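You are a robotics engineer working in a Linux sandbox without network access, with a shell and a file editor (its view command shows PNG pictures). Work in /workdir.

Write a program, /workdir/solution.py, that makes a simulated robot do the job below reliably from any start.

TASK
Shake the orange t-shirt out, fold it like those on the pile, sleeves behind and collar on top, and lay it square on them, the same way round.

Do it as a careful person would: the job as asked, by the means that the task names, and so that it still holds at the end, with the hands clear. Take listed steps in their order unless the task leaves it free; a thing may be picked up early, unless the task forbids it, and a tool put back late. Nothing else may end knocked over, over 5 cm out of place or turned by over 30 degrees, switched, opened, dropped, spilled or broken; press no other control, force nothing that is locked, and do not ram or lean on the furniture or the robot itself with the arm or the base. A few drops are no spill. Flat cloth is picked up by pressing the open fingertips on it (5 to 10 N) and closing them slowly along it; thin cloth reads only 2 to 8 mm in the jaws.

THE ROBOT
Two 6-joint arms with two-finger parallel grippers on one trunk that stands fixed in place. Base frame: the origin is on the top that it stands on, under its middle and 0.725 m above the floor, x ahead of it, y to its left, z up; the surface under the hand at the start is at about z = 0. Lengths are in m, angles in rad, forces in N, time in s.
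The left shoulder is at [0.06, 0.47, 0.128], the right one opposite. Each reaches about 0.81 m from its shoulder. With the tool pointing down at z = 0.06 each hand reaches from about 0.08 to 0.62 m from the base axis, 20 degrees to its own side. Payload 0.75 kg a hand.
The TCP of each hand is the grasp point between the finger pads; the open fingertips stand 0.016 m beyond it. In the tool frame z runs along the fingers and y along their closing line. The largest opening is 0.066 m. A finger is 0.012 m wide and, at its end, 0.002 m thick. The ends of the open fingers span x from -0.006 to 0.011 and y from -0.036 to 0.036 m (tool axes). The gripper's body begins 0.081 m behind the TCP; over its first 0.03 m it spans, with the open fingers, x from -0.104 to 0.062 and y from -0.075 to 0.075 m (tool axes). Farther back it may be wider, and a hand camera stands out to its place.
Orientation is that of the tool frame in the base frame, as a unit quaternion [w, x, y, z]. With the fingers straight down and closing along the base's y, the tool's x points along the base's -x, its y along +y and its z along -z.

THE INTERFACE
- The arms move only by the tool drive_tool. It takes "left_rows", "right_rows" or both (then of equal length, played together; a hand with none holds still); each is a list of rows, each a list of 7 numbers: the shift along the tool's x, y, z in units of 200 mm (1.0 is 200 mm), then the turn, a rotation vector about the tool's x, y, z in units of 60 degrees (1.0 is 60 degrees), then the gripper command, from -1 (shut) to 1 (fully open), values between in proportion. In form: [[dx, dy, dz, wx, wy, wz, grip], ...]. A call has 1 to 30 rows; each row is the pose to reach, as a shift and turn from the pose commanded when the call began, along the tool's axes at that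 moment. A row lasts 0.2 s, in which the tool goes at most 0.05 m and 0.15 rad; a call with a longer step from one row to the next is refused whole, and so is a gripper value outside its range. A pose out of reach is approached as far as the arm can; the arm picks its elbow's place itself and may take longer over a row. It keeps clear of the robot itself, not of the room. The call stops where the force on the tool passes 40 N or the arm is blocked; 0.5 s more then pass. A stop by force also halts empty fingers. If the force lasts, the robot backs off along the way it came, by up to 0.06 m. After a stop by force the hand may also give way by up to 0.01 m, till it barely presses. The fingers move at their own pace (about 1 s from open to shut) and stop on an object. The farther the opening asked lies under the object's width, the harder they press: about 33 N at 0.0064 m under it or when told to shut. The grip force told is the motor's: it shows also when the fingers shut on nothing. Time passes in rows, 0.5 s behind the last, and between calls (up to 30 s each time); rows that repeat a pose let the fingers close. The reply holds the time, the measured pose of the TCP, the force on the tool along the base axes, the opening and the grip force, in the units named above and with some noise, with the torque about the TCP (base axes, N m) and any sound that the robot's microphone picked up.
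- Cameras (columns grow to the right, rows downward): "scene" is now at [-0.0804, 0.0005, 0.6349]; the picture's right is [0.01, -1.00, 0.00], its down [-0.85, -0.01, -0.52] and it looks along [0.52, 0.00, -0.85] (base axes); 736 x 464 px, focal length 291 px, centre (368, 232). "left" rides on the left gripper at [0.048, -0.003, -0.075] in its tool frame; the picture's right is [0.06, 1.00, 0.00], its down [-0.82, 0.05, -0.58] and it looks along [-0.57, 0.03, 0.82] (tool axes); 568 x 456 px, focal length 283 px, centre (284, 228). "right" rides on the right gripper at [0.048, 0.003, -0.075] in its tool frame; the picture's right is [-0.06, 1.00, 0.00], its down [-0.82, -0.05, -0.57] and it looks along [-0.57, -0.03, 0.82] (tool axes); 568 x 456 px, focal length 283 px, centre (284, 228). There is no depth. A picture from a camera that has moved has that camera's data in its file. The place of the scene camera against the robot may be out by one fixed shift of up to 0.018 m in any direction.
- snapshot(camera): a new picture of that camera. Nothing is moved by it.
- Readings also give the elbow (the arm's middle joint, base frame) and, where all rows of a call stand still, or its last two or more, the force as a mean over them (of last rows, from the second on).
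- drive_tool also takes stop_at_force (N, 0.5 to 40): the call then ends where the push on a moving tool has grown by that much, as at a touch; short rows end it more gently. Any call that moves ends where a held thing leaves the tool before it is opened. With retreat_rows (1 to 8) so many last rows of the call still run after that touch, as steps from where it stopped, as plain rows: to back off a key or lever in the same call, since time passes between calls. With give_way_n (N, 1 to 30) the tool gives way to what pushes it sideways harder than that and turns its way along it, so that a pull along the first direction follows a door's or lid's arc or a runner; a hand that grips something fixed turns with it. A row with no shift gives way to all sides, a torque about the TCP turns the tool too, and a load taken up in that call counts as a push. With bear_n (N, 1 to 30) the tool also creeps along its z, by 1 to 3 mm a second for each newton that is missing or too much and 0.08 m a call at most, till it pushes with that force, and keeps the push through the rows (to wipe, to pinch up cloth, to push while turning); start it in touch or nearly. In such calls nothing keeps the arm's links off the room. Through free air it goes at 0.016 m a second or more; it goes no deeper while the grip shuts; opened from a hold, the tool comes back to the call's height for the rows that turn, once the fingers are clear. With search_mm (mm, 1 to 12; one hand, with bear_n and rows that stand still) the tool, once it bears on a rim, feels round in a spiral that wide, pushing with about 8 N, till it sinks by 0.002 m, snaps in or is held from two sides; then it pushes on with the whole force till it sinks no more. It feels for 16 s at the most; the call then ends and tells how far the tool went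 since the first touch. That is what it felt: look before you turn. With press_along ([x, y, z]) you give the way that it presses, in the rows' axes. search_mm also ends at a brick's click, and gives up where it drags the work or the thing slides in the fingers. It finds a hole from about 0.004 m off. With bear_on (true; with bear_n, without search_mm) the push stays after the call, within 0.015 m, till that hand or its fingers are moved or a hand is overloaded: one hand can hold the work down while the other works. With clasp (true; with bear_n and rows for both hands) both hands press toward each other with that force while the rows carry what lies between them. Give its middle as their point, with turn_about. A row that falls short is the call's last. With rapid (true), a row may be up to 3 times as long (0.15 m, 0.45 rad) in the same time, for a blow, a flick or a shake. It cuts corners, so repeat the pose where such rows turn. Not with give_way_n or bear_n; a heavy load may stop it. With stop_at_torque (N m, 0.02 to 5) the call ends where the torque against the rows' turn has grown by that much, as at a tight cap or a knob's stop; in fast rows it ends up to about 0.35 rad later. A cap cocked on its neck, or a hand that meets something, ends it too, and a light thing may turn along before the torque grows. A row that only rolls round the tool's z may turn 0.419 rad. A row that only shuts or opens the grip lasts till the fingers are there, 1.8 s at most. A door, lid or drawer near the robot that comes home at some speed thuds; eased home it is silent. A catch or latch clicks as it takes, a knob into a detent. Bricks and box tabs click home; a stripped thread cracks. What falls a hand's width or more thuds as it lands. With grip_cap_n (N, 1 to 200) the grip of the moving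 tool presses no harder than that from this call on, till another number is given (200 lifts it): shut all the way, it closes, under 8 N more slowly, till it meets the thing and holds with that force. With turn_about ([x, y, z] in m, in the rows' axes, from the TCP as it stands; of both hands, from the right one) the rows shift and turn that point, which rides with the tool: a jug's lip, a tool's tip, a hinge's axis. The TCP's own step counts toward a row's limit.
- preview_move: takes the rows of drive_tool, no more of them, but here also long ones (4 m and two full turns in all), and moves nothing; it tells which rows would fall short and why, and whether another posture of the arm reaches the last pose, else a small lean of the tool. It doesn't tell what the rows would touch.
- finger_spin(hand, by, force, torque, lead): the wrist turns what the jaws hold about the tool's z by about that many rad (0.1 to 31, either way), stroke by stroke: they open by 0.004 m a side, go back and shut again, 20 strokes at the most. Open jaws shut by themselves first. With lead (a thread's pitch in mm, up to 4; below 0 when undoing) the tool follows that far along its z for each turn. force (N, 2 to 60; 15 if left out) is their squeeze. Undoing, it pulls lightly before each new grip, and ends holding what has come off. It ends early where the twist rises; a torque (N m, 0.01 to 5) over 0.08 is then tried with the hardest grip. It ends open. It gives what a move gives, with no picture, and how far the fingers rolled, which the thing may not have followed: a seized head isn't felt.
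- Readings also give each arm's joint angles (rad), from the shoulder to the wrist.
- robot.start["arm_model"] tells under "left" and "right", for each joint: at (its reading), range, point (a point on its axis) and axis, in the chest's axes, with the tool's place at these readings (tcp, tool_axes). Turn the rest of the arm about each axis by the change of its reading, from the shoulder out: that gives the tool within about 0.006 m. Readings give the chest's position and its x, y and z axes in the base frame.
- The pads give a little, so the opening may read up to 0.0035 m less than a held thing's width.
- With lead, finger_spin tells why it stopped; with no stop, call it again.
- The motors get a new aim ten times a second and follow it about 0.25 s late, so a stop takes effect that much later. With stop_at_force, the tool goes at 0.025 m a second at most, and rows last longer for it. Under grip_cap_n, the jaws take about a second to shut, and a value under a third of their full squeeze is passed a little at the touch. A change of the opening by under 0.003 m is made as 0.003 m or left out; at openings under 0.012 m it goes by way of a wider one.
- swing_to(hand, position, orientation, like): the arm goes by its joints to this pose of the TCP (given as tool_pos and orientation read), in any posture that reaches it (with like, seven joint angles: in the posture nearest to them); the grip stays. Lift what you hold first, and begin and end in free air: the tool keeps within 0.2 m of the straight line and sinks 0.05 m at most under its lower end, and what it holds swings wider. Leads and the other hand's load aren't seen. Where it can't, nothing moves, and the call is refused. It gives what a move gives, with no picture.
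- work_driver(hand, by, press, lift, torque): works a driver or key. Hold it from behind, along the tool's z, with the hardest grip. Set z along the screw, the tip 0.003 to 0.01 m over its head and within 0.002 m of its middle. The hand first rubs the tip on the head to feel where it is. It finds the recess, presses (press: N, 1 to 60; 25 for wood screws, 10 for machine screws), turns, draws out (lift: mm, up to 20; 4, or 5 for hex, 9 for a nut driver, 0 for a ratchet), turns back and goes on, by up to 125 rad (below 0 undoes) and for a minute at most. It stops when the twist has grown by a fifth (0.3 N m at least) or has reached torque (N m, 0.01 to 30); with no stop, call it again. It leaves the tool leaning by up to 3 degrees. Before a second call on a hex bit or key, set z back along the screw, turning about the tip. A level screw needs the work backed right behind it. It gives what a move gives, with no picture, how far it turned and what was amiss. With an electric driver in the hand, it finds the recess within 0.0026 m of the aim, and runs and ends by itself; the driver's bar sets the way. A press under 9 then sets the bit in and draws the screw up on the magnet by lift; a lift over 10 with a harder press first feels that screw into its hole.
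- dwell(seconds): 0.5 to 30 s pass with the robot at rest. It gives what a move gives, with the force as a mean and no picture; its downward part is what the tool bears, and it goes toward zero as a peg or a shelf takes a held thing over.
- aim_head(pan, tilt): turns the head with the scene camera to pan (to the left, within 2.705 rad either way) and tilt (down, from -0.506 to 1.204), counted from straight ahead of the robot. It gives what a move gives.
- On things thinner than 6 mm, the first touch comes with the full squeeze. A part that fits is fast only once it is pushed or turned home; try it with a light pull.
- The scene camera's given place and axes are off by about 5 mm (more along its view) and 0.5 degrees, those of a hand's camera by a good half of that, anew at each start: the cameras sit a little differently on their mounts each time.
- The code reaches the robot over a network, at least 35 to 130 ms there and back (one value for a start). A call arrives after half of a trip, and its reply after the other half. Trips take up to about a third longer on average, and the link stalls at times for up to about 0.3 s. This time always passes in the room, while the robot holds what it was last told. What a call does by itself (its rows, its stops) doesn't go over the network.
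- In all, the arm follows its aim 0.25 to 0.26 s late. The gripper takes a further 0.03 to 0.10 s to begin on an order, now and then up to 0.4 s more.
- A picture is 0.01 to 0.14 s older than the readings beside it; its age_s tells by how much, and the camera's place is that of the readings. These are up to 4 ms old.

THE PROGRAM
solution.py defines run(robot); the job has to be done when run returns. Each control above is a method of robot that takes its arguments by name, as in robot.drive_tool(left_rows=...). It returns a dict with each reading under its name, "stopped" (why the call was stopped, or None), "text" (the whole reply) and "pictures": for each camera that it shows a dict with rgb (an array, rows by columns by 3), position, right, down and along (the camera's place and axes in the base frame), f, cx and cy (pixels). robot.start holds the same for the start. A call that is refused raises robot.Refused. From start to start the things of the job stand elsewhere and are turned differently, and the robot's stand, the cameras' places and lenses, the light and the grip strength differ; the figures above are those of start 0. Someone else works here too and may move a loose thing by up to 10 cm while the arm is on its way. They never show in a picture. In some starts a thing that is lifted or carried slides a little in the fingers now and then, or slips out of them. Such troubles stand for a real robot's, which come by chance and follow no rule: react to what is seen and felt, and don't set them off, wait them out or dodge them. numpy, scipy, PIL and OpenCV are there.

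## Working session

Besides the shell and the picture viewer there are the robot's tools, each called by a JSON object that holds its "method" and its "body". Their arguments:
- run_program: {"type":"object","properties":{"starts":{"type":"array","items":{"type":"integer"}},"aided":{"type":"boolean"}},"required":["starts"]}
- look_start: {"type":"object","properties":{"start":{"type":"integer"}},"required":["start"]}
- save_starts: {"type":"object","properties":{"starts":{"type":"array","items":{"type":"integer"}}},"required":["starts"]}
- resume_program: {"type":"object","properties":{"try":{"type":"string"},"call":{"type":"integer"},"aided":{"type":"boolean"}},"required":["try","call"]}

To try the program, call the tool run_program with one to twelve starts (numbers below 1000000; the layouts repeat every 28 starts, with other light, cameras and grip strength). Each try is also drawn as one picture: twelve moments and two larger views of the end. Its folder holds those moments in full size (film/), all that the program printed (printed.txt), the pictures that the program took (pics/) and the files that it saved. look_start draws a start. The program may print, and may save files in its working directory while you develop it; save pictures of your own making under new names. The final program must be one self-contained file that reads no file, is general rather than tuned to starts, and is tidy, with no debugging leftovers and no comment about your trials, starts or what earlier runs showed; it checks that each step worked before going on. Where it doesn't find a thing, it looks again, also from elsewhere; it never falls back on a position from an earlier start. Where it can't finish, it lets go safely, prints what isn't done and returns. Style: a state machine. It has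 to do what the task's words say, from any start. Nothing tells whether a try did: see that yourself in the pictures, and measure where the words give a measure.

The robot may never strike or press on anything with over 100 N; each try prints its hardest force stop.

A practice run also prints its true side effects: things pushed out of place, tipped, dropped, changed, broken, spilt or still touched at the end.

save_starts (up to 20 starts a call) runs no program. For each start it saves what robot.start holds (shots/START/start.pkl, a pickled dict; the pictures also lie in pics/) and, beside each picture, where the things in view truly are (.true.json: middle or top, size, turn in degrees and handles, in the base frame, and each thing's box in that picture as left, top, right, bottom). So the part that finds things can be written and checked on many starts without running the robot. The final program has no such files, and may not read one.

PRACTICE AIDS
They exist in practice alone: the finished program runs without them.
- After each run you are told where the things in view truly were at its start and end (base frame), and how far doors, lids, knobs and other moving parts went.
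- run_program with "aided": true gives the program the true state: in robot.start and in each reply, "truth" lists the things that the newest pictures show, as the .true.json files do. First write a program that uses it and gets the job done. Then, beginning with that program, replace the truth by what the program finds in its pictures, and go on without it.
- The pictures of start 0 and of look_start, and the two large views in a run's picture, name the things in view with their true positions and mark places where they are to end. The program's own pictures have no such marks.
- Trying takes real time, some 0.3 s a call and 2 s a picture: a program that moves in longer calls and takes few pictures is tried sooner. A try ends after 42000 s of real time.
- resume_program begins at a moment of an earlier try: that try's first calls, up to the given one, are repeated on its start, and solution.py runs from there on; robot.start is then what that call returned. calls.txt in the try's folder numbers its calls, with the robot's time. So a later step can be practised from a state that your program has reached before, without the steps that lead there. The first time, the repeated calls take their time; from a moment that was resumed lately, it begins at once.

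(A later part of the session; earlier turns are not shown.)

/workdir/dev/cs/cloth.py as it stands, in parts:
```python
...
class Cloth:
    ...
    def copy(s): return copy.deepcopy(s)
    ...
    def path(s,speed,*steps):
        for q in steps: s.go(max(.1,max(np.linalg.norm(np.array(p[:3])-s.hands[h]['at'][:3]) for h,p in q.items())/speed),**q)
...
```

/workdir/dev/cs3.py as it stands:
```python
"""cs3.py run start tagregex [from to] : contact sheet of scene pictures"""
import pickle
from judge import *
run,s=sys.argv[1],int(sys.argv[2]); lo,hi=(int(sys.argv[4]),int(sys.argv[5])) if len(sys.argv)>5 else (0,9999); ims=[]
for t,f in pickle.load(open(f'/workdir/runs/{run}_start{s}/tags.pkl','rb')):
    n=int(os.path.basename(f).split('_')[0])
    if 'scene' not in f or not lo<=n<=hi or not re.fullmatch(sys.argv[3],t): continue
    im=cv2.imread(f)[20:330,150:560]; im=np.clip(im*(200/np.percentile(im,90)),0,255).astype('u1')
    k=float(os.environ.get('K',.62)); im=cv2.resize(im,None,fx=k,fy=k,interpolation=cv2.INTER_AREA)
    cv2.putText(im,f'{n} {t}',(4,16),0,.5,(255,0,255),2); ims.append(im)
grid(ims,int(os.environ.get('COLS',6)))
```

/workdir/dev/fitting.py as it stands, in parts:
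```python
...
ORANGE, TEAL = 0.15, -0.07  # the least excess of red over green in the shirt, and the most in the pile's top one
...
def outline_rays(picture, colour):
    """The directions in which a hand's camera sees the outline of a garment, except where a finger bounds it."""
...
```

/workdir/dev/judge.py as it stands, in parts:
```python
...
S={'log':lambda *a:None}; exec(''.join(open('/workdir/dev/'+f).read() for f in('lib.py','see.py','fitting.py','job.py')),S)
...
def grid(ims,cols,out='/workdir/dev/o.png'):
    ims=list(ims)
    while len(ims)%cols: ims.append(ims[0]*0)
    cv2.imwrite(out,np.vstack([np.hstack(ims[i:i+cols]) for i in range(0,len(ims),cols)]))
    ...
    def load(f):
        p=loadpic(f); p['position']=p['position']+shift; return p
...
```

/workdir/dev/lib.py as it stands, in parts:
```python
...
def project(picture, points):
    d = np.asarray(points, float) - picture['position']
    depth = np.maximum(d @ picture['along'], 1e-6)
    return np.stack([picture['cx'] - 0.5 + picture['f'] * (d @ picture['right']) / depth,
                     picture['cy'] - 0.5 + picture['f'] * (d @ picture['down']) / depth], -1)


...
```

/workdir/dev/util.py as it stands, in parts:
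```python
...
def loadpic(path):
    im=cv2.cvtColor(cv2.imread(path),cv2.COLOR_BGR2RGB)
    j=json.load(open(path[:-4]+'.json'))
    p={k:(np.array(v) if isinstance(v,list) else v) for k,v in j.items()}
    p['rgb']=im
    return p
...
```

View /workdir/dev/o.png

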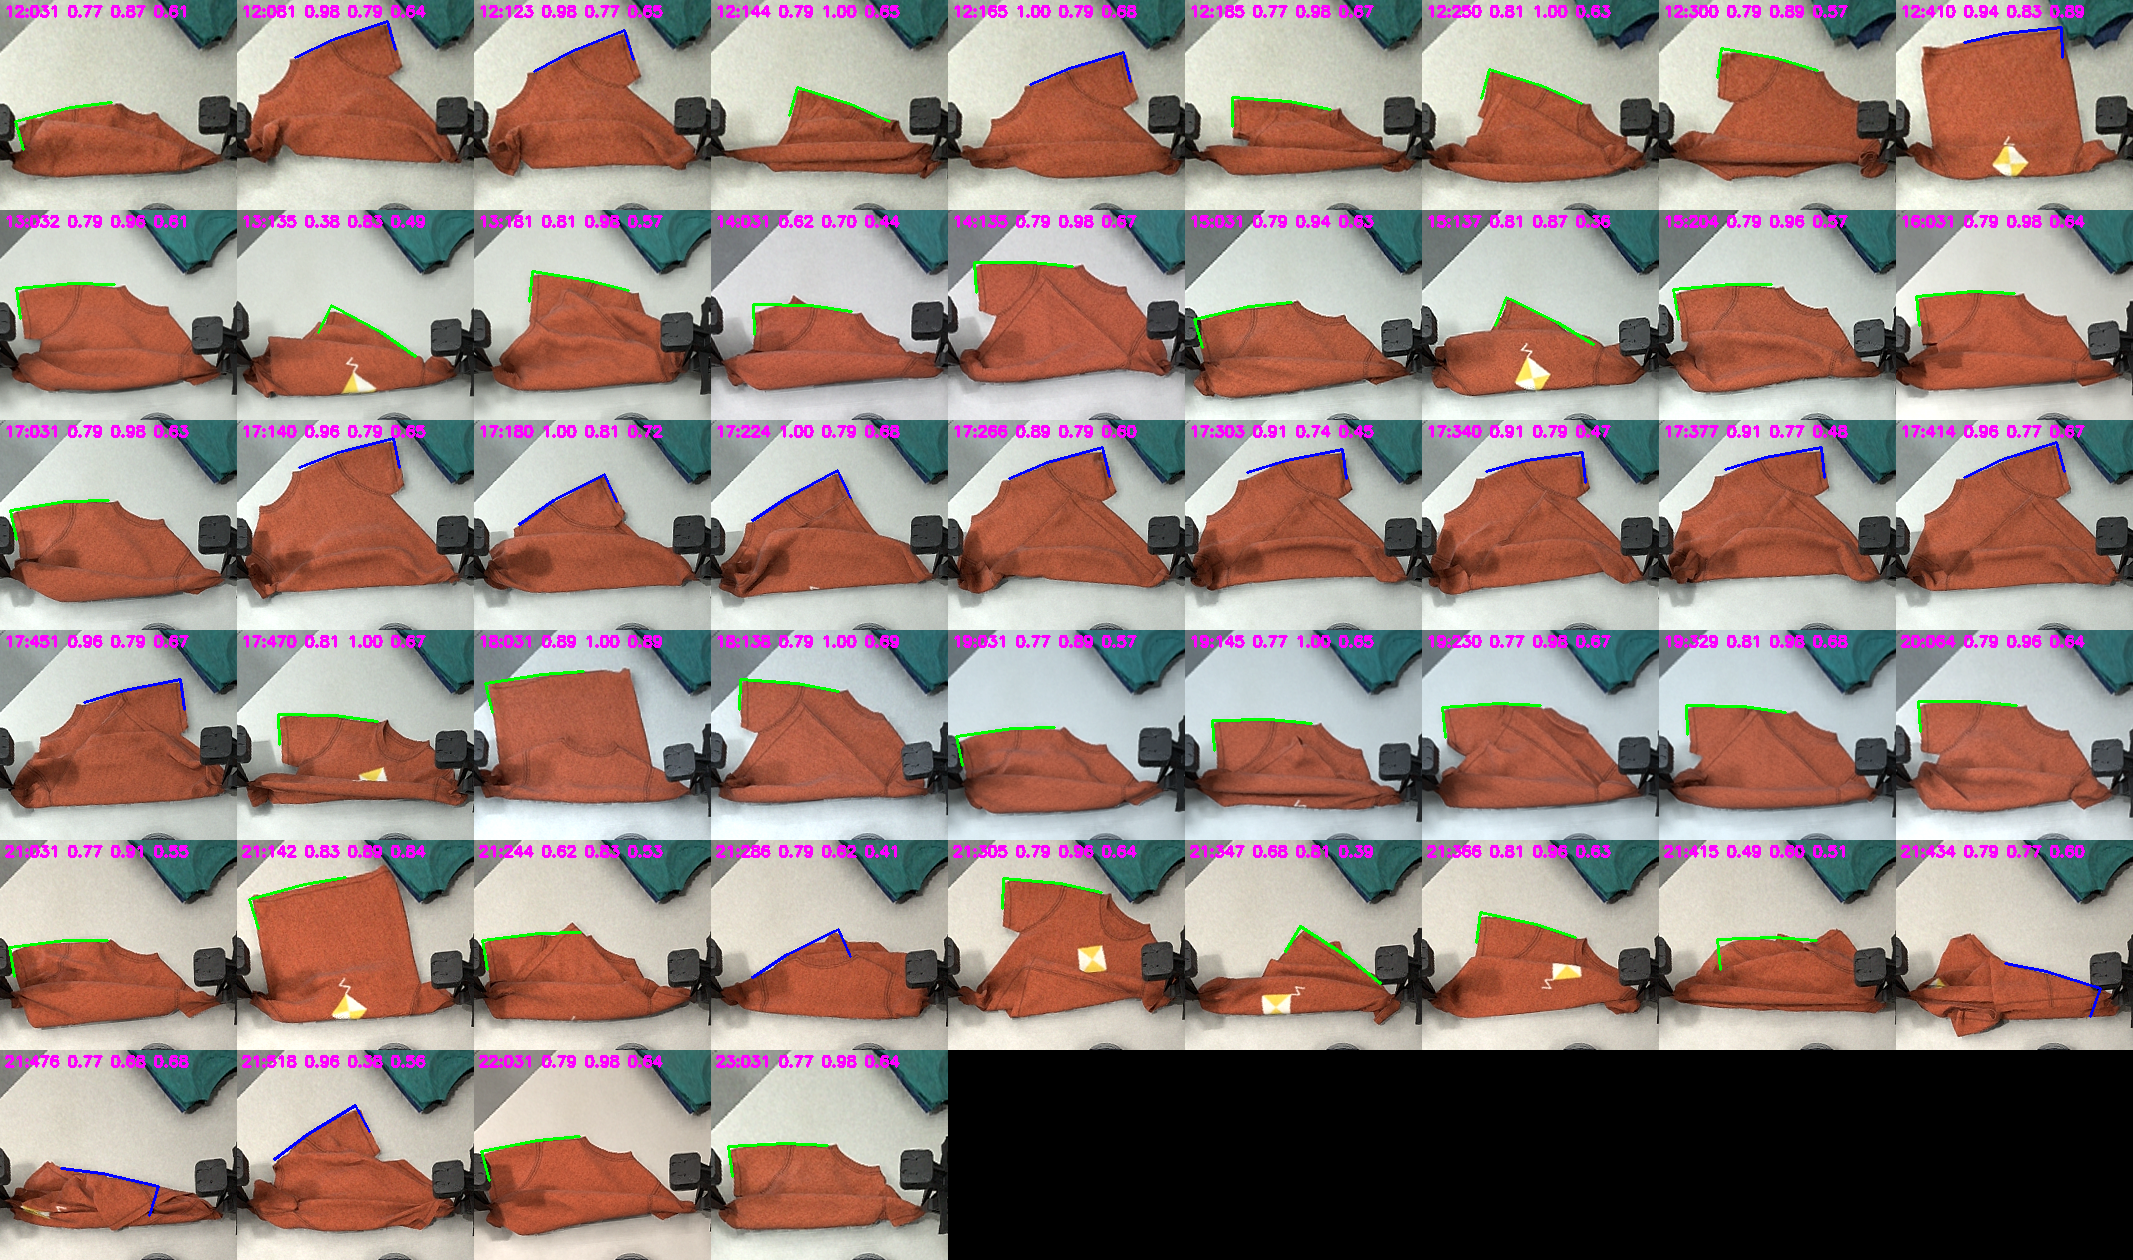

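```bash
cd /workdir; for s in 12 13 14 15 16 17 18 19 20 21 22 23; do echo "== $s"; grep -E "^(STRIP|ERRORS|THIN|HOLDS|PACKET|TROUBLE the (sides|shirt))" runs/028_start$s/log.txt | cut -c1-210; awk '/STATE take_strip/{f=1} /STATE drape|STATE recover/{f=0} f&&/SIGHT|PINCH/' runs/028_start$s/log.txt; done; cat dev/z9.py | head -40
```

```text
== 12
STRIP [ 0.232 -0.004] 64.343 [0.166 0.168 0.167 0.168 0.166 0.168 0.168 0.17  0.171] 0.431 0.005 neck -0.009 creases 0.0
ERRORS [ 7.292 -0.146] [ 0.105 -3.128]
THIN ['left']
HOLDS [-46.769  -0.27 ] [45.315  0.832]
PACKET [ 0.002  0.012  0.007 -0.008] neck 0.019 flaws 0.015 0.013 fill 0.876 0
PACKET [0.002 0.012 0.013 0.013] neck 0.027 flaws 0.021 0.02 fill 0.85 0
STRIP [ 0.231 -0.004] 64.878 [0.163 0.164 0.166 0.167 0.167 0.167 0.167 0.168 0.171] 0.431 0.007 neck -0.001 creases 0.0
ERRORS [ 7.798 -2.07 ] [-1.516 -3.925]
HOLDS [-38.288  -2.159] [38.382 -0.057]
PACKET [-0.017 -0.004  0.015 -0.009] neck -0.0 flaws 0.017 0.013 fill 0.9 0
PACKET [-0.007 -0.003  0.024  0.012] neck 0.007 flaws 0.024 0.012 fill 0.886 0
SIGHT [ 6.509 -3.289 -2.603] [-0.058 -0.227 -3.086] 823 0.951
SIGHT [-1.26  -2.865  3.267] [ 0.656 -1.265  1.093] 960 0.984
PINCH left [0.179 0.025 0.024] [0.181 0.023 0.019] 0.005
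PINCH right [ 0.273 -0.016  0.028] [ 0.269 -0.015  0.017] 0.006
PINCH left [0.168 0.031 0.024] [0.169 0.03  0.019] 0.007
PINCH right [ 0.273 -0.016  0.028] [ 0.269 -0.014  0.017] 0.007
SIGHT [ 6.181 -5.185 -3.564] [ 0.29  -0.716 -2.408] 839 0.911
SIGHT [-3.039 -2.91   3.578] [ 0.72  -2.161  1.402] 964 0.976
PINCH left [0.178 0.026 0.024] [0.181 0.023 0.019] 0.007
PINCH right [ 0.273 -0.016  0.028] [ 0.269 -0.015  0.016] 0.007
== 13
STRIP [ 0.233 -0.001] 62.115 [0.166 0.163 0.163 0.162 0.162 0.164 0.165 0.164 0.167] 0.428 0.012 neck -0.007 creases 0.12
ERRORS [0. 0.] [ 7.336 14.046]
HOLDS [-35.289   1.86 ] [40.713 -1.347]
TROUBLE the sides are not folded neatly
STRIP [0.231 0.001] 61.72 [0.164 0.167 0.168 0.17  0.171 0.172 0.174 0.179 0.181] 0.43 0.009 neck 0.002 creases 0.84
ERRORS [0. 0.] [4.568 8.013]
HOLDS [-42.735   2.759] [42.391 -0.651]
PACKET [-0.015 -0.002  0.011  0.003] neck 0.007 flaws 0.015 0.016 fill 0.886 0
PACKET [-0.012 -0.001  0.013  0.005] neck 0.01 flaws 0.013 0.016 fill 0.882 0
SIGHT [ -2.693 -16.02  -19.927] [-1.372 -3.903  6.67 ] 966 0.466
SIGHT [ 1.3054e+01  8.9840e+00 -1.2000e-02] [-0.509 -3.904 -0.326] 830 0.998
PINCH left [0.19  0.025 0.024] [0.195 0.025 0.022] 0.007
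PINCH right [ 0.257 -0.026  0.028] [ 0.256 -0.027  0.024] 0.007
SIGHT [ 16.336 -24.764 -24.847] [-1.132 -1.548  5.54 ] 1074 0.449
SIGHT [ 7.82   4.892 -1.017] [ 0.528 -6.429  0.655] 861 0.985
PINCH left [0.185 0.03  0.024] [0.187 0.031 0.022] 0.007
PINCH right [ 0.264 -0.022  0.028] [ 0.261 -0.022  0.024] 0.007
== 14
STRIP [ 0.235 -0.002] 65.858 [0.166 0.17  0.169 0.169 0.169 0.168 0.166 0.164 0.164] 0.436 0.003 neck -0.007 creases 0.2
ERRORS [18.528 21.226] [ 6.021 -5.752]
HOLDS [-41.562  -0.627] [39.022 -0.367]
PACKET [-0.025  0.009  0.006 -0.002] neck -0.011 flaws 0.025 0.034 fill 0.9 0
TROUBLE the shirt does not lie neatly on the pile
STRIP [0.237 0.002] 64.254 [0.17  0.171 0.175 0.175 0.176 0.175 0.176 0.176 0.177] 0.431 0.002 neck -0.011 creases 0.0
ERRORS [ 9.026 22.38 ] [ 3.139 -2.619]
HOLDS [-45.365   0.157] [44.275  0.437]
PACKET [-0.006  0.009  0.007 -0.   ] neck 0.006 flaws 0.009 0.016 fill 0.903 0
PACKET [-0.006  0.01   0.014  0.01 ] neck 0.015 flaws 0.014 0.017 fill 0.858 0
SIGHT [25.589 11.791 -9.74 ] [3.308 1.195 5.98 ] 533 0.938
SIGHT [ 3.142 -7.712  5.568] [ 1.331 -1.954  0.06 ] 975 0.956
PINCH left [0.162 0.01  0.024] [0.163 0.009 0.023] 0.007
PINCH right [ 0.272 -0.009  0.028] [ 0.268 -0.008  0.02 ] 0.007
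SIGHT [17.852 16.238 -1.082] [2.968 2.397 7.726] 653 0.865
SIGHT [ 1.69  -3.723  5.63 ] [-2.141 -1.915 -1.493] 779 1.0
PINCH left [0.17  0.013 0.024] [0.17  0.012 0.023] 0.006
PINCH right [ 0.278 -0.012  0.028] [ 0.276 -0.011  0.019] 0.007
== 15
STRIP [ 0.236 -0.002] 65.081 [0.167 0.166 0.167 0.167 0.168 0.17  0.17  0.169 0.166] 0.434 0.004 neck 0.015 creases 0.48
ERRORS [  6.759 -11.42 ] [9.139 5.968]
HOLDS [-38.663   0.701] [40.592  1.053]
PACKET [ 0.002  0.024  0.011 -0.006] neck 0.026 flaws 0.024 0.022 fill 0.868 0
STRIP [ 0.239 -0.003] 65.056 [0.165 0.163 0.168 0.169 0.169 0.167 0.166 0.163 0.16 ] 0.431 0.003 neck 0.013 creases 0.52
ERRORS [ 7.389 -9.261] [9.052 3.673]
HOLDS [-37.751   1.676] [44.658 -1.003]
PACKET [0.021 0.012 0.01  0.003] neck 0.032 flaws 0.026 0.016 fill 0.894 0
PACKET [-0.004 -0.002  0.003 -0.007] neck 0.01 flaws 0.008 0.013 fill 0.906 0
PACKET [ 0.005 -0.001  0.007  0.   ] neck 0.017 flaws 0.013 0.015 fill 0.903 0
SIGHT [  1.319 -13.205  -0.747] [3.242 0.974 1.657] 660 0.876
SIGHT [10.802  1.562  2.294] [-1.922 -4.154  2.748] 896 0.998
PINCH left [0.188 0.036 0.024] [0.192 0.035 0.021] 0.007
PINCH right [ 0.264 -0.019  0.028] [ 0.263 -0.017  0.024] 0.007
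SIGHT [  2.794 -11.513  -7.289] [ 2.451 -1.685  0.412] 657 0.875
SIGHT [ 9.756 -0.487 -0.17 ] [-0.939 -5.264  3.571] 974 0.975
PINCH left [0.19  0.033 0.024] [0.194 0.033 0.021] 0.007
PINCH right [ 0.268 -0.018  0.028] [ 0.269 -0.02   0.024] 0.007
== 16
STRIP [0.233 0.002] 63.732 [0.159 0.158 0.16  0.163 0.162 0.164 0.165 0.163 0.162] 0.428 0.008 neck -0.006 creases 0.0
ERRORS [ 4.565 -3.594] [ 8.053 12.176]
HOLDS [-38.217  -1.965] [41.212 -0.964]
PACKET [ 0.012  0.014  0.005 -0.008] neck 0.02 flaws 0.016 0.007 fill 0.905 0
PACKET [0.012 0.014 0.01  0.002] neck 0.02 flaws 0.016 0.007 fill 0.906 0
SIGHT [ 2.503 -5.243 -0.501] [ 2.073 -3.611 -4.543] 839 0.749
SIGHT [12.611  7.354 -0.25 ] [-1.22  -1.776  4.597] 855 1.0
PINCH left [0.187 0.032 0.024] [0.187 0.03  0.021] 0.008
PINCH right [ 0.257 -0.02   0.028] [ 0.257 -0.022  0.022] 0.008
== 17
STRIP [ 0.23  -0.008] 65.145 [0.166 0.168 0.169 0.166 0.165 0.167 0.169 0.17  0.172] 0.436 0.004 neck -0.002 creases 0.2
ERRORS [7.918 8.634] [5.456 1.706]
HOLDS [-42.607  -1.751] [39.804  0.67 ]
PACKET [ 0.003  0.007  0.012 -0.014] neck 0.002 flaws 0.014 0.005 fill 0.916 0
PACKET [0.003 0.008 0.017 0.   ] neck 0.002 flaws 0.017 0.005 fill 0.906 0
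SIGHT [10.813  4.506 -5.214] [ 1.644 -3.629  1.049] 884 0.793
SIGHT [ 5.668 -0.745 -1.728] [-0.242 -2.279 -0.19 ] 1096 1.0
PINCH left [0.172 0.012 0.024] [0.171 0.011 0.022] 0.008
PINCH right [ 0.264 -0.023  0.028] [ 0.261 -0.021  0.02 ] 0.008
== 18
STRIP [ 0.234 -0.007] 61.503 [0.164 0.16  0.16  0.157 0.157 0.156 0.152 0.152 0.159] 0.429 0.013 neck -0.006 creases 0.6
ERRORS [14.479  6.28 ] [5.631 8.163]
HOLDS [-37.989  -2.706] [37.796  0.609]
TROUBLE the sides are not folded neatly
STRIP [0.235 0.008] 63.311 [0.17  0.172 0.17  0.17  0.171 0.172 0.172 0.171 0.169] 0.434 0.003 neck -0.005 creases 0.0
ERRORS [10.924 15.776] [2.245 7.911]
HOLDS [-42.397  -1.609] [44.246  0.362]
PACKET [ 0.001  0.014  0.005 -0.013] neck -0.003 flaws 0.014 0.013 fill 0.885 0
PACKET [0.006 0.018 0.012 0.005] neck 0.004 flaws 0.018 0.012 fill 0.879 0
SIGHT [15.721 -1.389 -3.572] [ 5.277 -5.525  2.144] 651 0.811
SIGHT [ 8.844  4.488 -0.661] [ 0.031 -4.059  6.753] 982 0.971
PINCH left [0.176 0.021 0.024] [0.176 0.017 0.019] 0.006
PINCH right [ 0.262 -0.028  0.028] [ 0.26  -0.027  0.022] 0.007
SIGHT [16.846  9.189 -2.592] [ 2.751 -5.353 -0.214] 711 0.858
SIGHT [5.559 6.06  3.093] [-0.73  -4.525  6.412] 704 0.976
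PINCH left [0.171 0.026 0.024] [0.172 0.024 0.02 ] 0.006
PINCH right [ 0.27  -0.015  0.028] [ 0.27  -0.015  0.023] 0.006
== 19
STRIP [ 0.219 -0.009] 60.701 [0.168 0.169 0.168 0.167 0.166 0.166 0.17  0.174 0.175] 0.432 0.011 neck 0.0 creases 0.04
ERRORS [0. 0.] [-1.904  6.915]
HOLDS [-40.654  -0.59 ] [40.188  0.575]
PACKET [-0.022 -0.003  0.004 -0.001] neck -0.043 flaws 0.034 0.03 fill 0.854 0
STRIP [ 0.241 -0.011] 61.249 [0.179 0.172 0.16  0.154 0.156 0.158 0.163 0.173 0.183] 0.434 0.026 neck -0.011 creases 11.84
TROUBLE the sides are not folded in
STRIP [ 0.224 -0.005] 61.631 [0.166 0.163 0.164 0.167 0.168 0.169 0.168 0.17  0.172] 0.427 0.01 neck -0.011 creases 0.08
ERRORS [0. 0.] [-3.228  5.895]
HOLDS [-39.912   0.221] [40.281 -0.985]
PACKET [-0.007  0.002  0.008  0.004] neck -0.027 flaws 0.022 0.025 fill 0.844 0
TROUBLE the shirt does not lie neatly on the pile
STRIP [ 0.225 -0.011] 61.338 [0.158 0.155 0.159 0.164 0.167 0.171 0.174 0.178 0.181] 0.426 0.008 neck -0.01 creases 2.48
ERRORS [ -1.177 -16.613] [-3.157  5.721]
HOLDS [-40.074  -0.708] [40.152  1.75 ]
PACKET [-0.001 -0.006  0.001  0.004] neck -0.013 flaws 0.01 0.009 fill 0.927 0
PACKET [-0.001 -0.006  0.002  0.005] neck -0.011 flaws 0.009 0.008 fill 0.931 0
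SIGHT [-12.895 -18.932 -13.394] [ 3.714 -7.274 10.852] 1307 0.366
SIGHT [ 1.724  6.962 -4.211] [ 1.325 -2.797 -0.275] 948 0.954
PINCH left [0.174 0.019 0.024] [0.176 0.018 0.023] 0.007
PINCH right [ 0.256 -0.034  0.028] [ 0.253 -0.033  0.022] 0.007
SIGHT [  8.854 -15.141 -16.83 ] [ 2.036 -5.565  0.447] 942 0.416
SIGHT [-0.039  6.721 -3.29 ] [ 1.635 -3.693  0.324] 976 0.919
PINCH left [0.179 0.022 0.024] [0.182 0.021 0.023] 0.007
PINCH right [ 0.263 -0.03   0.028] [ 0.26  -0.029  0.022] 0.007
SIGHT [ -9.001 -14.012  -3.416] [ 1.075 -1.844 -2.233] 682 0.714
SIGHT [-0.026  6.534 -3.012] [ 1.698 -3.602  0.125] 990 0.949
PINCH left [0.189 0.031 0.024] [0.19  0.029 0.023] 0.007
PINCH right [ 0.263 -0.035  0.028] [ 0.261 -0.032  0.022] 0.006
== 20
STRIP [ 0.225 -0.002] 60.23 [0.16  0.161 0.163 0.163 0.163 0.166 0.166 0.167 0.17 ] 0.428 0.005 neck -0.002 creases 0.0
ERRORS [-0.882  8.088] [-3.149  9.205]
HOLDS [-35.029   1.952] [38.153 -0.745]
PACKET [-0.012 -0.008  0.009 -0.005] neck -0.02 flaws 0.016 0.01 fill 0.884 0
PACKET [-0.007 -0.008  0.014  0.005] neck -0.011 flaws 0.014 0.004 fill 0.877 0
SIGHT [  3.251   7.459 -12.371] [-3.487 -0.376 -0.076] 637 0.885
SIGHT [ 1.837  9.554 -6.426] [ 1.013 -2.903  2.093] 879 0.962
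PINCH left [0.179 0.018 0.024] [0.185 0.017 0.024] 0.008
PINCH right [ 0.259 -0.029  0.028] [ 0.256 -0.029  0.021] 0.006
== 21
STRIP [ 0.23  -0.004] 62.42 [0.167 0.167 0.165 0.165 0.166 0.166 0.166 0.167 0.169] 0.433 0.011 neck -0.011 creases 0.08
ERRORS [ 9.006 -2.374] [-5.063  7.433]
HOLDS [-36.786   0.542] [40.82 -0.83]
PACKET [-0.023 -0.006  0.004  0.002] neck -0.031 flaws 0.025 0.017 fill 0.838 0
PACKET [-0.017  0.007  0.001  0.001] neck -0.018 flaws 0.017 0.024 fill 0.84 0
TROUBLE the shirt does not lie neatly on the pile
STRIP [ 0.23  -0.004] 62.942 [0.167 0.165 0.166 0.165 0.165 0.168 0.17  0.17  0.169] 0.43 0.007 neck -0.006 creases 0.36
ERRORS [0.924 4.89 ] [ 1.532 10.631]
HOLDS [-37.602   1.779] [41.357  0.379]
PACKET [-0.023 -0.007  0.009  0.003] neck -0.024 flaws 0.023 0.016 fill 0.817 0
PACKET [-0.011  0.006  0.007 -0.   ] neck -0.005 flaws 0.011 0.017 fill 0.876 0
PACKET [-0.013  0.007  0.006  0.001] neck -0.006 flaws 0.013 0.02 fill 0.86 0
SIGHT [ 6.883 -6.274 -6.961] [-0.758 -1.146 -0.882] 764 0.795
SIGHT [-1.046  8.933  1.802] [ 1.193 -7.552  5.011] 890 0.969
PINCH left [0.179 0.029 0.024] [0.183 0.027 0.022] 0.007
PINCH right [ 0.27  -0.03   0.028] [ 0.268 -0.03   0.022] 0.007
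SIGHT [ 3.047  3.934 -6.728] [-1.993 -1.8   -2.047] 747 0.759
SIGHT [ 6.2    8.771 -0.305] [ 1.34  -4.336  4.2  ] 876 0.973
PINCH left [0.182 0.018 0.024] [0.187 0.018 0.022] 0.007
PINCH right [ 0.263 -0.03   0.028] [ 0.262 -0.029  0.022] 0.007
== 22
STRIP [ 0.231 -0.011] 64.088 [0.172 0.175 0.177 0.174 0.175 0.176 0.177 0.177 0.176] 0.433 0.003 neck -0.007 creases 0.0
ERRORS [  3.498 -15.933] [8.355 3.171]
HOLDS [-41.622   1.859] [47.697 -0.097]
PACKET [-0.002  0.015  0.008 -0.002] neck -0.013 flaws 0.015 0.02 fill 0.898 0
PACKET [0.003 0.015 0.016 0.006] neck -0.003 flaws 0.016 0.012 fill 0.921 0
SIGHT [ -3.816 -15.859   3.07 ] [ 0.44  -2.233 -0.931] 945 0.859
SIGHT [ 8.901 -0.799  3.352] [-1.714 -1.729  0.116] 721 1.0
PINCH left [0.185 0.033 0.024] [0.19  0.032 0.02 ] 0.007
PINCH right [ 0.265 -0.028  0.028] [ 0.266 -0.028  0.021] 0.006
== 23
STRIP [ 0.232 -0.001] 62.064 [0.176 0.169 0.164 0.163 0.162 0.164 0.166 0.165 0.165] 0.431 0.018 neck -0.011 creases 0.0
ERRORS [-4.185  0.719] [ 7.43  11.405]
SIGHT [-3.36   2.595 -3.978] [-0.257  0.602 -0.07 ] 668 0.859
SIGHT [11.908  6.595 -0.338] [ 0.472 -1.827 -1.041] 1136 0.943
PINCH left [0.191 0.023 0.024] [0.196 0.023 0.024] 0.006
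PINCH right [ 0.258 -0.024  0.028] [ 0.252 -0.021  0.018] 0.0
import pickle,glob,time,sys,re,os
Q=[]; log=lambda *a:Q.append(a)
exec(open('lib.py').read()); exec(open('see.py').read()); exec(open('fitting_027.py').read()); old=hand_error; exec(open('fitting.py').read())
os.environ['SOL']='/workdir/dev/solution_023.py'
from util import loadpic
from judge import grid
from z7 import overlay,num,pose
ims=[];DD=[]
for s in range(112,124):
    d=f'/workdir/runs/023_start{s}'; L=open(d+'/log.txt').read().splitlines()
    cam=np.array(num([l for l in L if l.startswith('CAM')][0])); T=pickle.load(open(d+'/tags.pkl','rb'))
    for k,(tag,f) in enumerate(T):
        if 'scene' in f: continue
        c=f[:-4].split('_')[-1]; sd=SIDE[c]
        sc=loadpic(T[k-1][1]); sc['position']=sc['position']+cam; shape=shirt_shape(View(sc)); p=loadpic(f)
        rot=Rotation.align_vectors([p['right'],p['down'],p['along']],[[.06*sd,1,0],[-.82,.05*sd,-.575],[-.57,.03*sd,.82]])[0]
        q=Pose.of(p['position']-rot.apply([.048,-.003*sd,-.075]),rot,0)
        Q.clear(); old(p,q.tips(),shape,1.0); t=time.time(); hand_error(p,q.tips(),shape,ORANGE)
        if len(Q)<2: print(d[-10:],c,Q); continue
        print(d[-10:],c,Q[0][1].round(),Q[1][1].round(),Q[1][2].round(),'%.2f %.2f'%(Q[0][4],Q[1][4]),Q[1][3],'%.2fs'%(time.time()-t)); DD.append(Q[1][1]-Q[0][1])
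        if np.abs(DD[-1][:2]).max()>2.5 or Q[1][4]<.8: ims+= [overlay(p,q,shape,a[1]/1e3,np.radians(a[2])) for a in Q]
print(np.mean(DD,0),np.std(DD,0))
if ims: grid(ims[:24],4)
```

```bash
cd /workdir/dev; cat > w1.py <<'E'
"""left strip sightings with the rays that are used"""
import pickle
from judge import *
globals().update({k:v for k,v in S.items() if not k.startswith('__')})
ims=[]
for s in map(int,sys.argv[2].split(',')):
    T=pickle.load(open(f'/workdir/runs/{sys.argv[1]}_start{s}/tags.pkl','rb'))
    for t,f in [x for x in T if x[0].startswith('take_strip') and sys.argv[3] in x[1]][:2]:
        p=loadpic(f); rays=outline_rays(p,ORANGE); uv=project(p,p['position']+rays).round().astype(int)
        im=cv2.cvtColor(p['rgb'],cv2.COLOR_RGB2BGR).copy(); im[uv[:,1].clip(0,455),uv[:,0].clip(0,567)]=(0,255,0)
        cv2.putText(im,f'{s} {os.path.basename(f)[:3]}',(4,16),0,.6,(255,0,255),2); ims.append(cv2.resize(im,None,fx=.8,fy=.8,interpolation=cv2.INTER_AREA))
grid(ims,4)
E
python3 w1.py 028 13,19,21,14,16,20 left
```

```text
(no output)
```

View /workdir/dev/o.png

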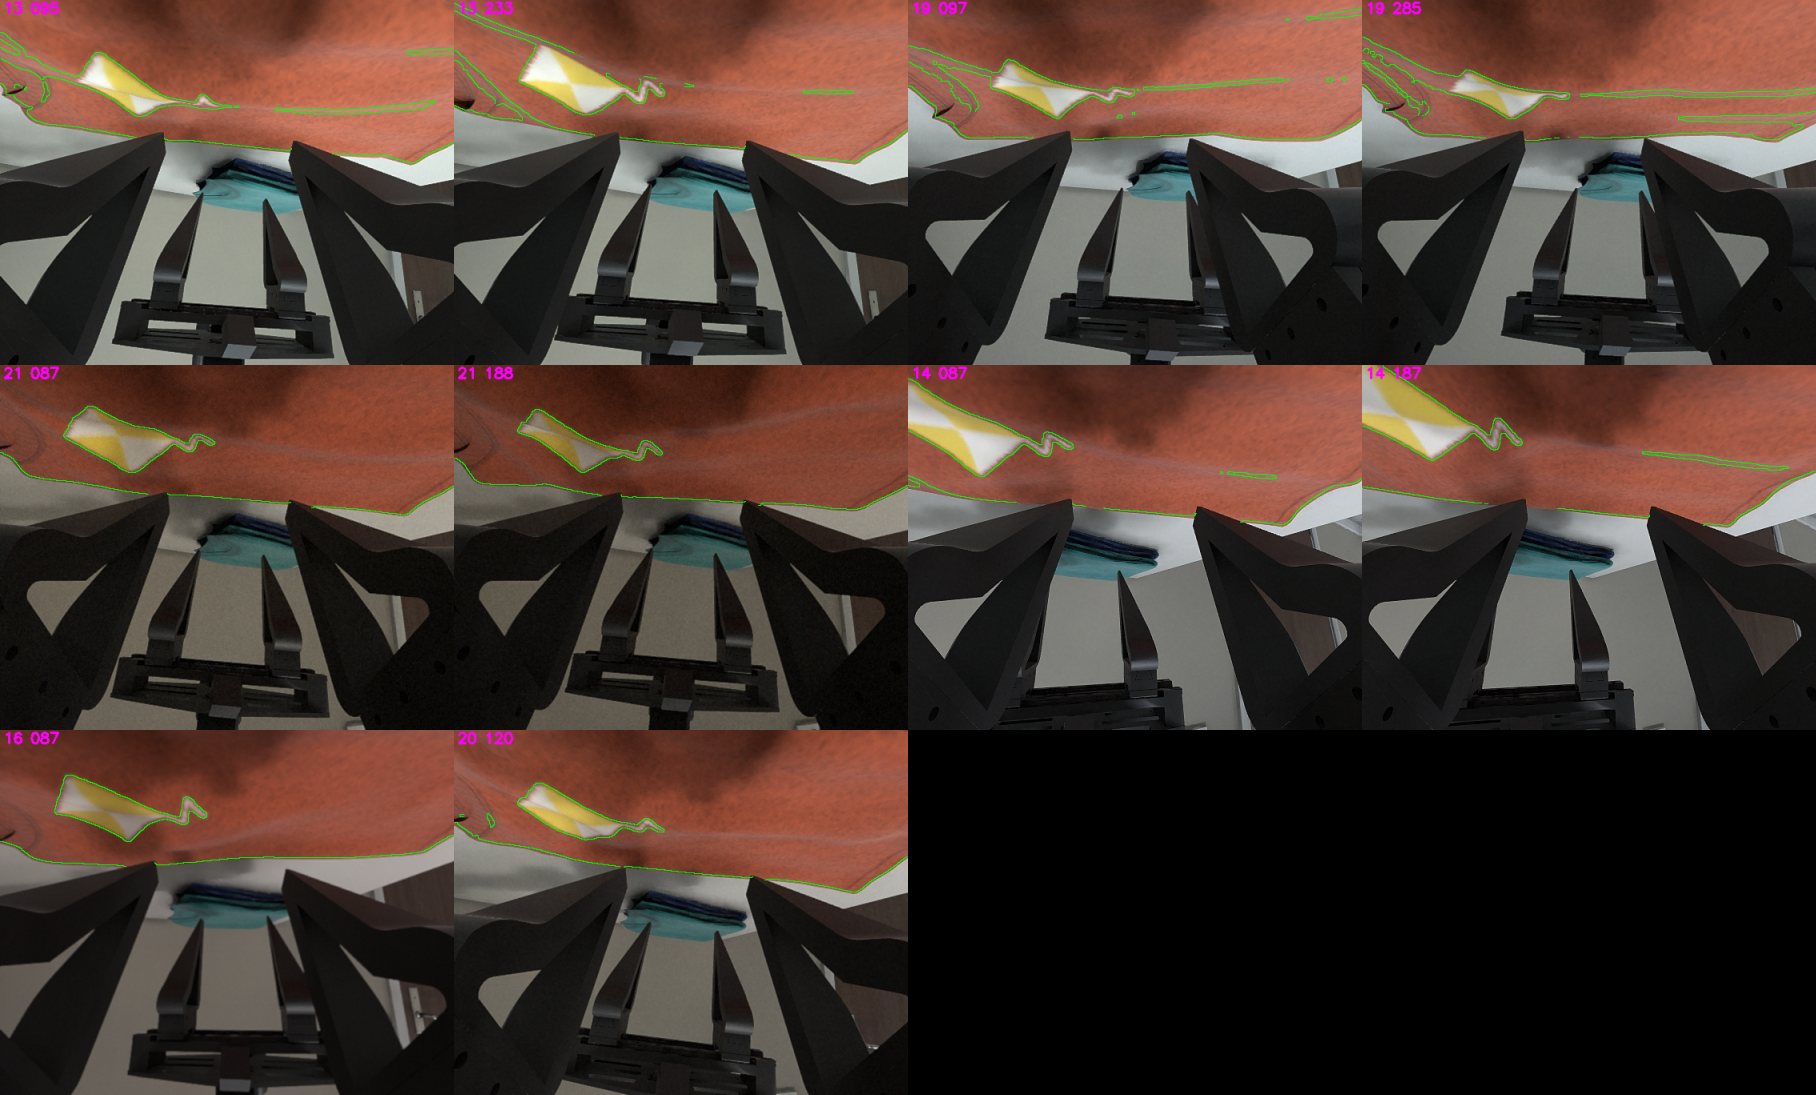

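```bash
cd /workdir/dev; K=.55 COLS=9 python3 cs3.py 028 21 'find_tips1?|hang2|spread|take_sleeve|change_hands|hemheld|take_hem|take_shoulder' 240 540
```

```text
(no output)
```

View /workdir/dev/o.png

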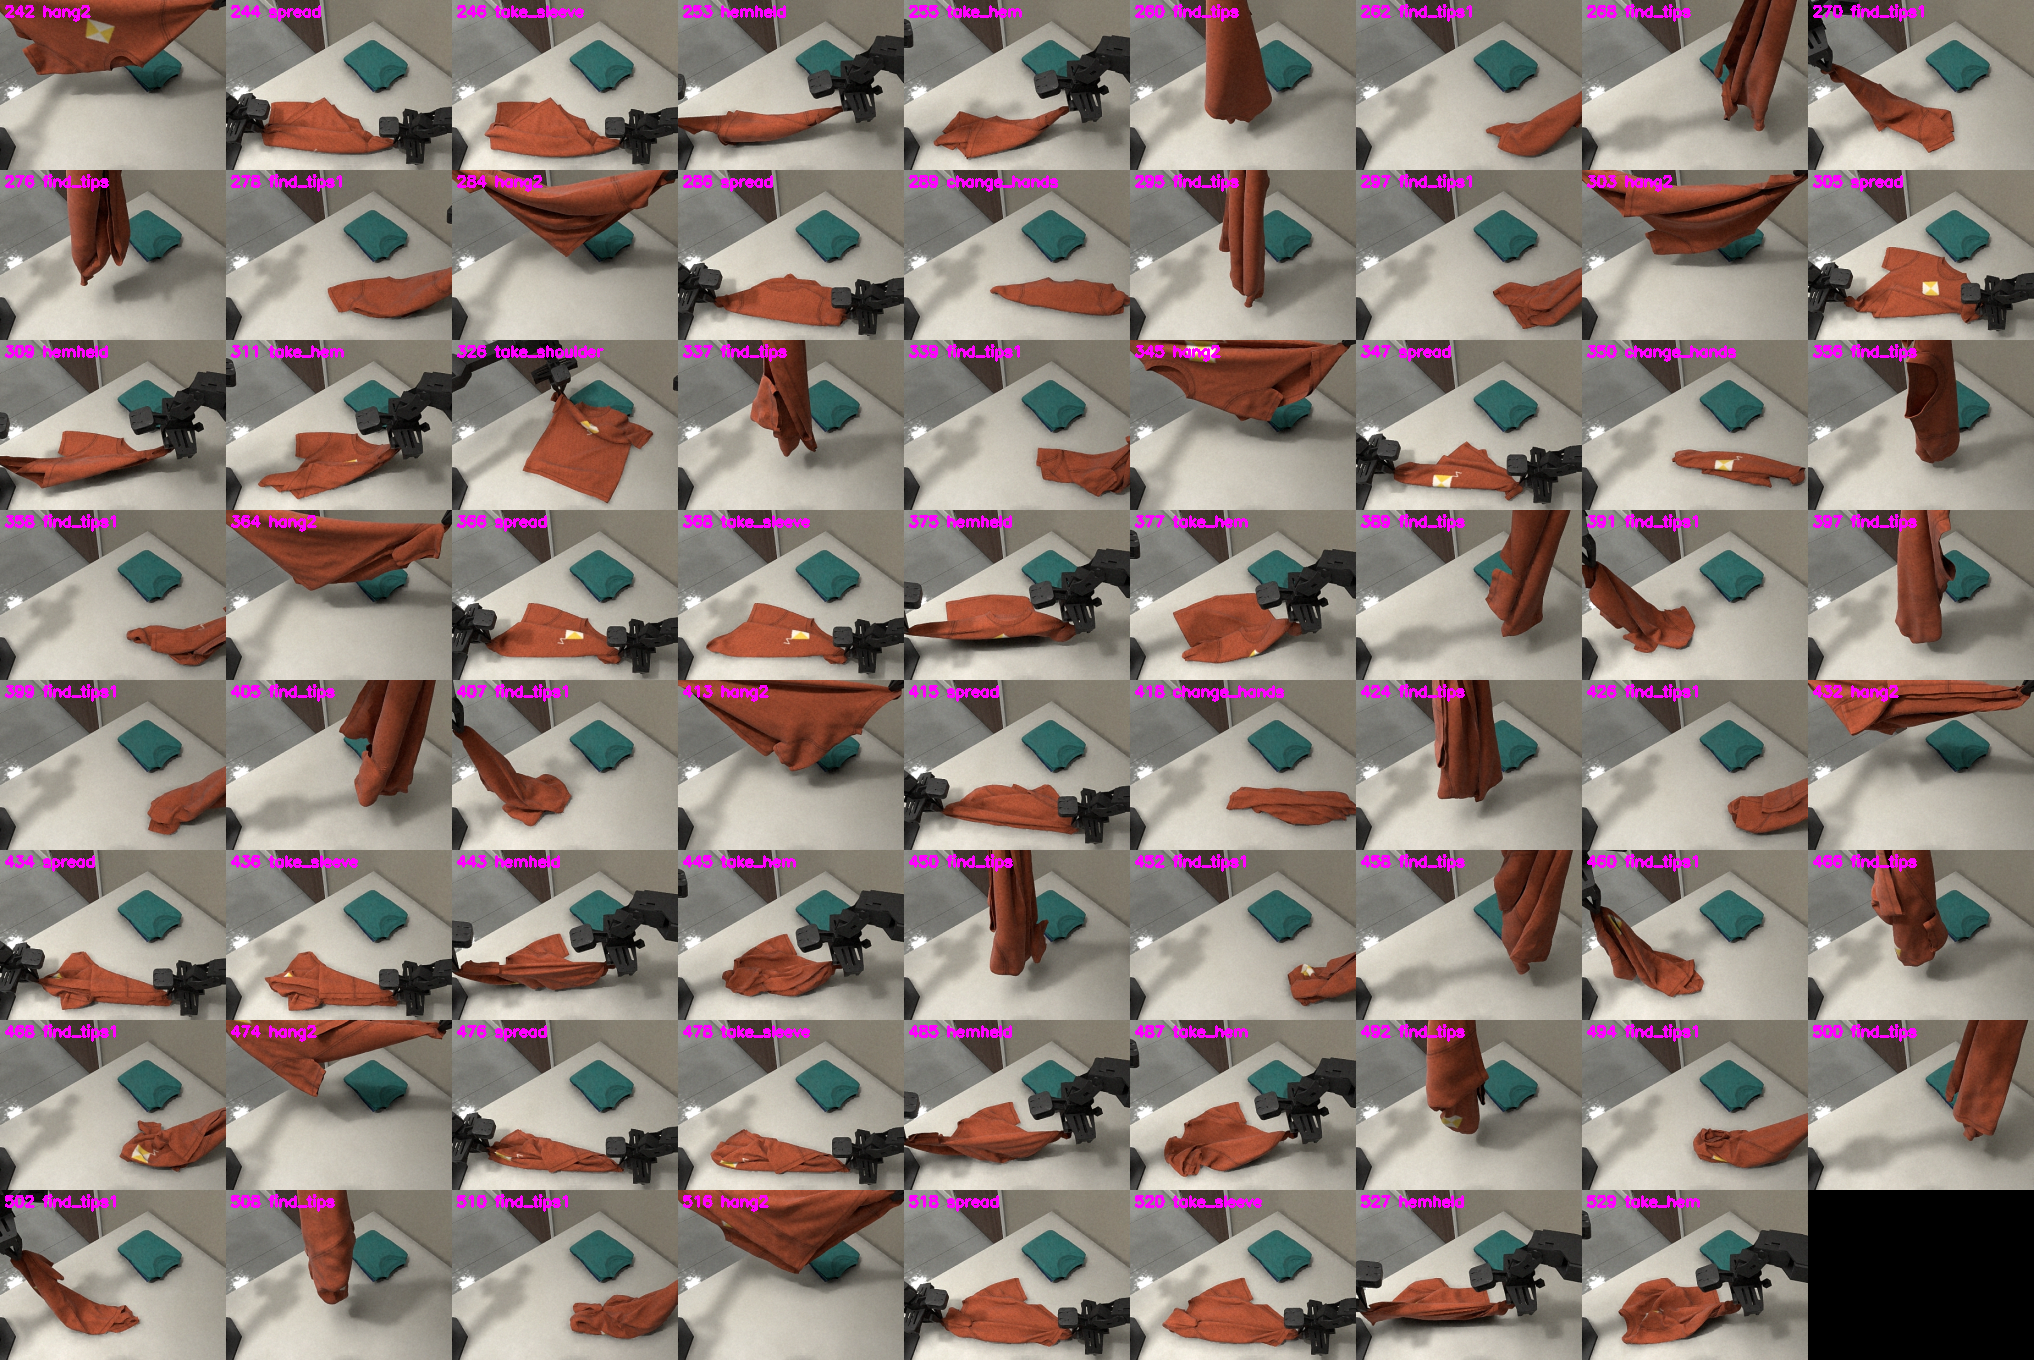

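```bash
cd /workdir/dev; RES=.0014 COLS=8 python3 tg.py 028 check_strip strip 13,18,19,21,23,14,15
```

```text
(no output)
```

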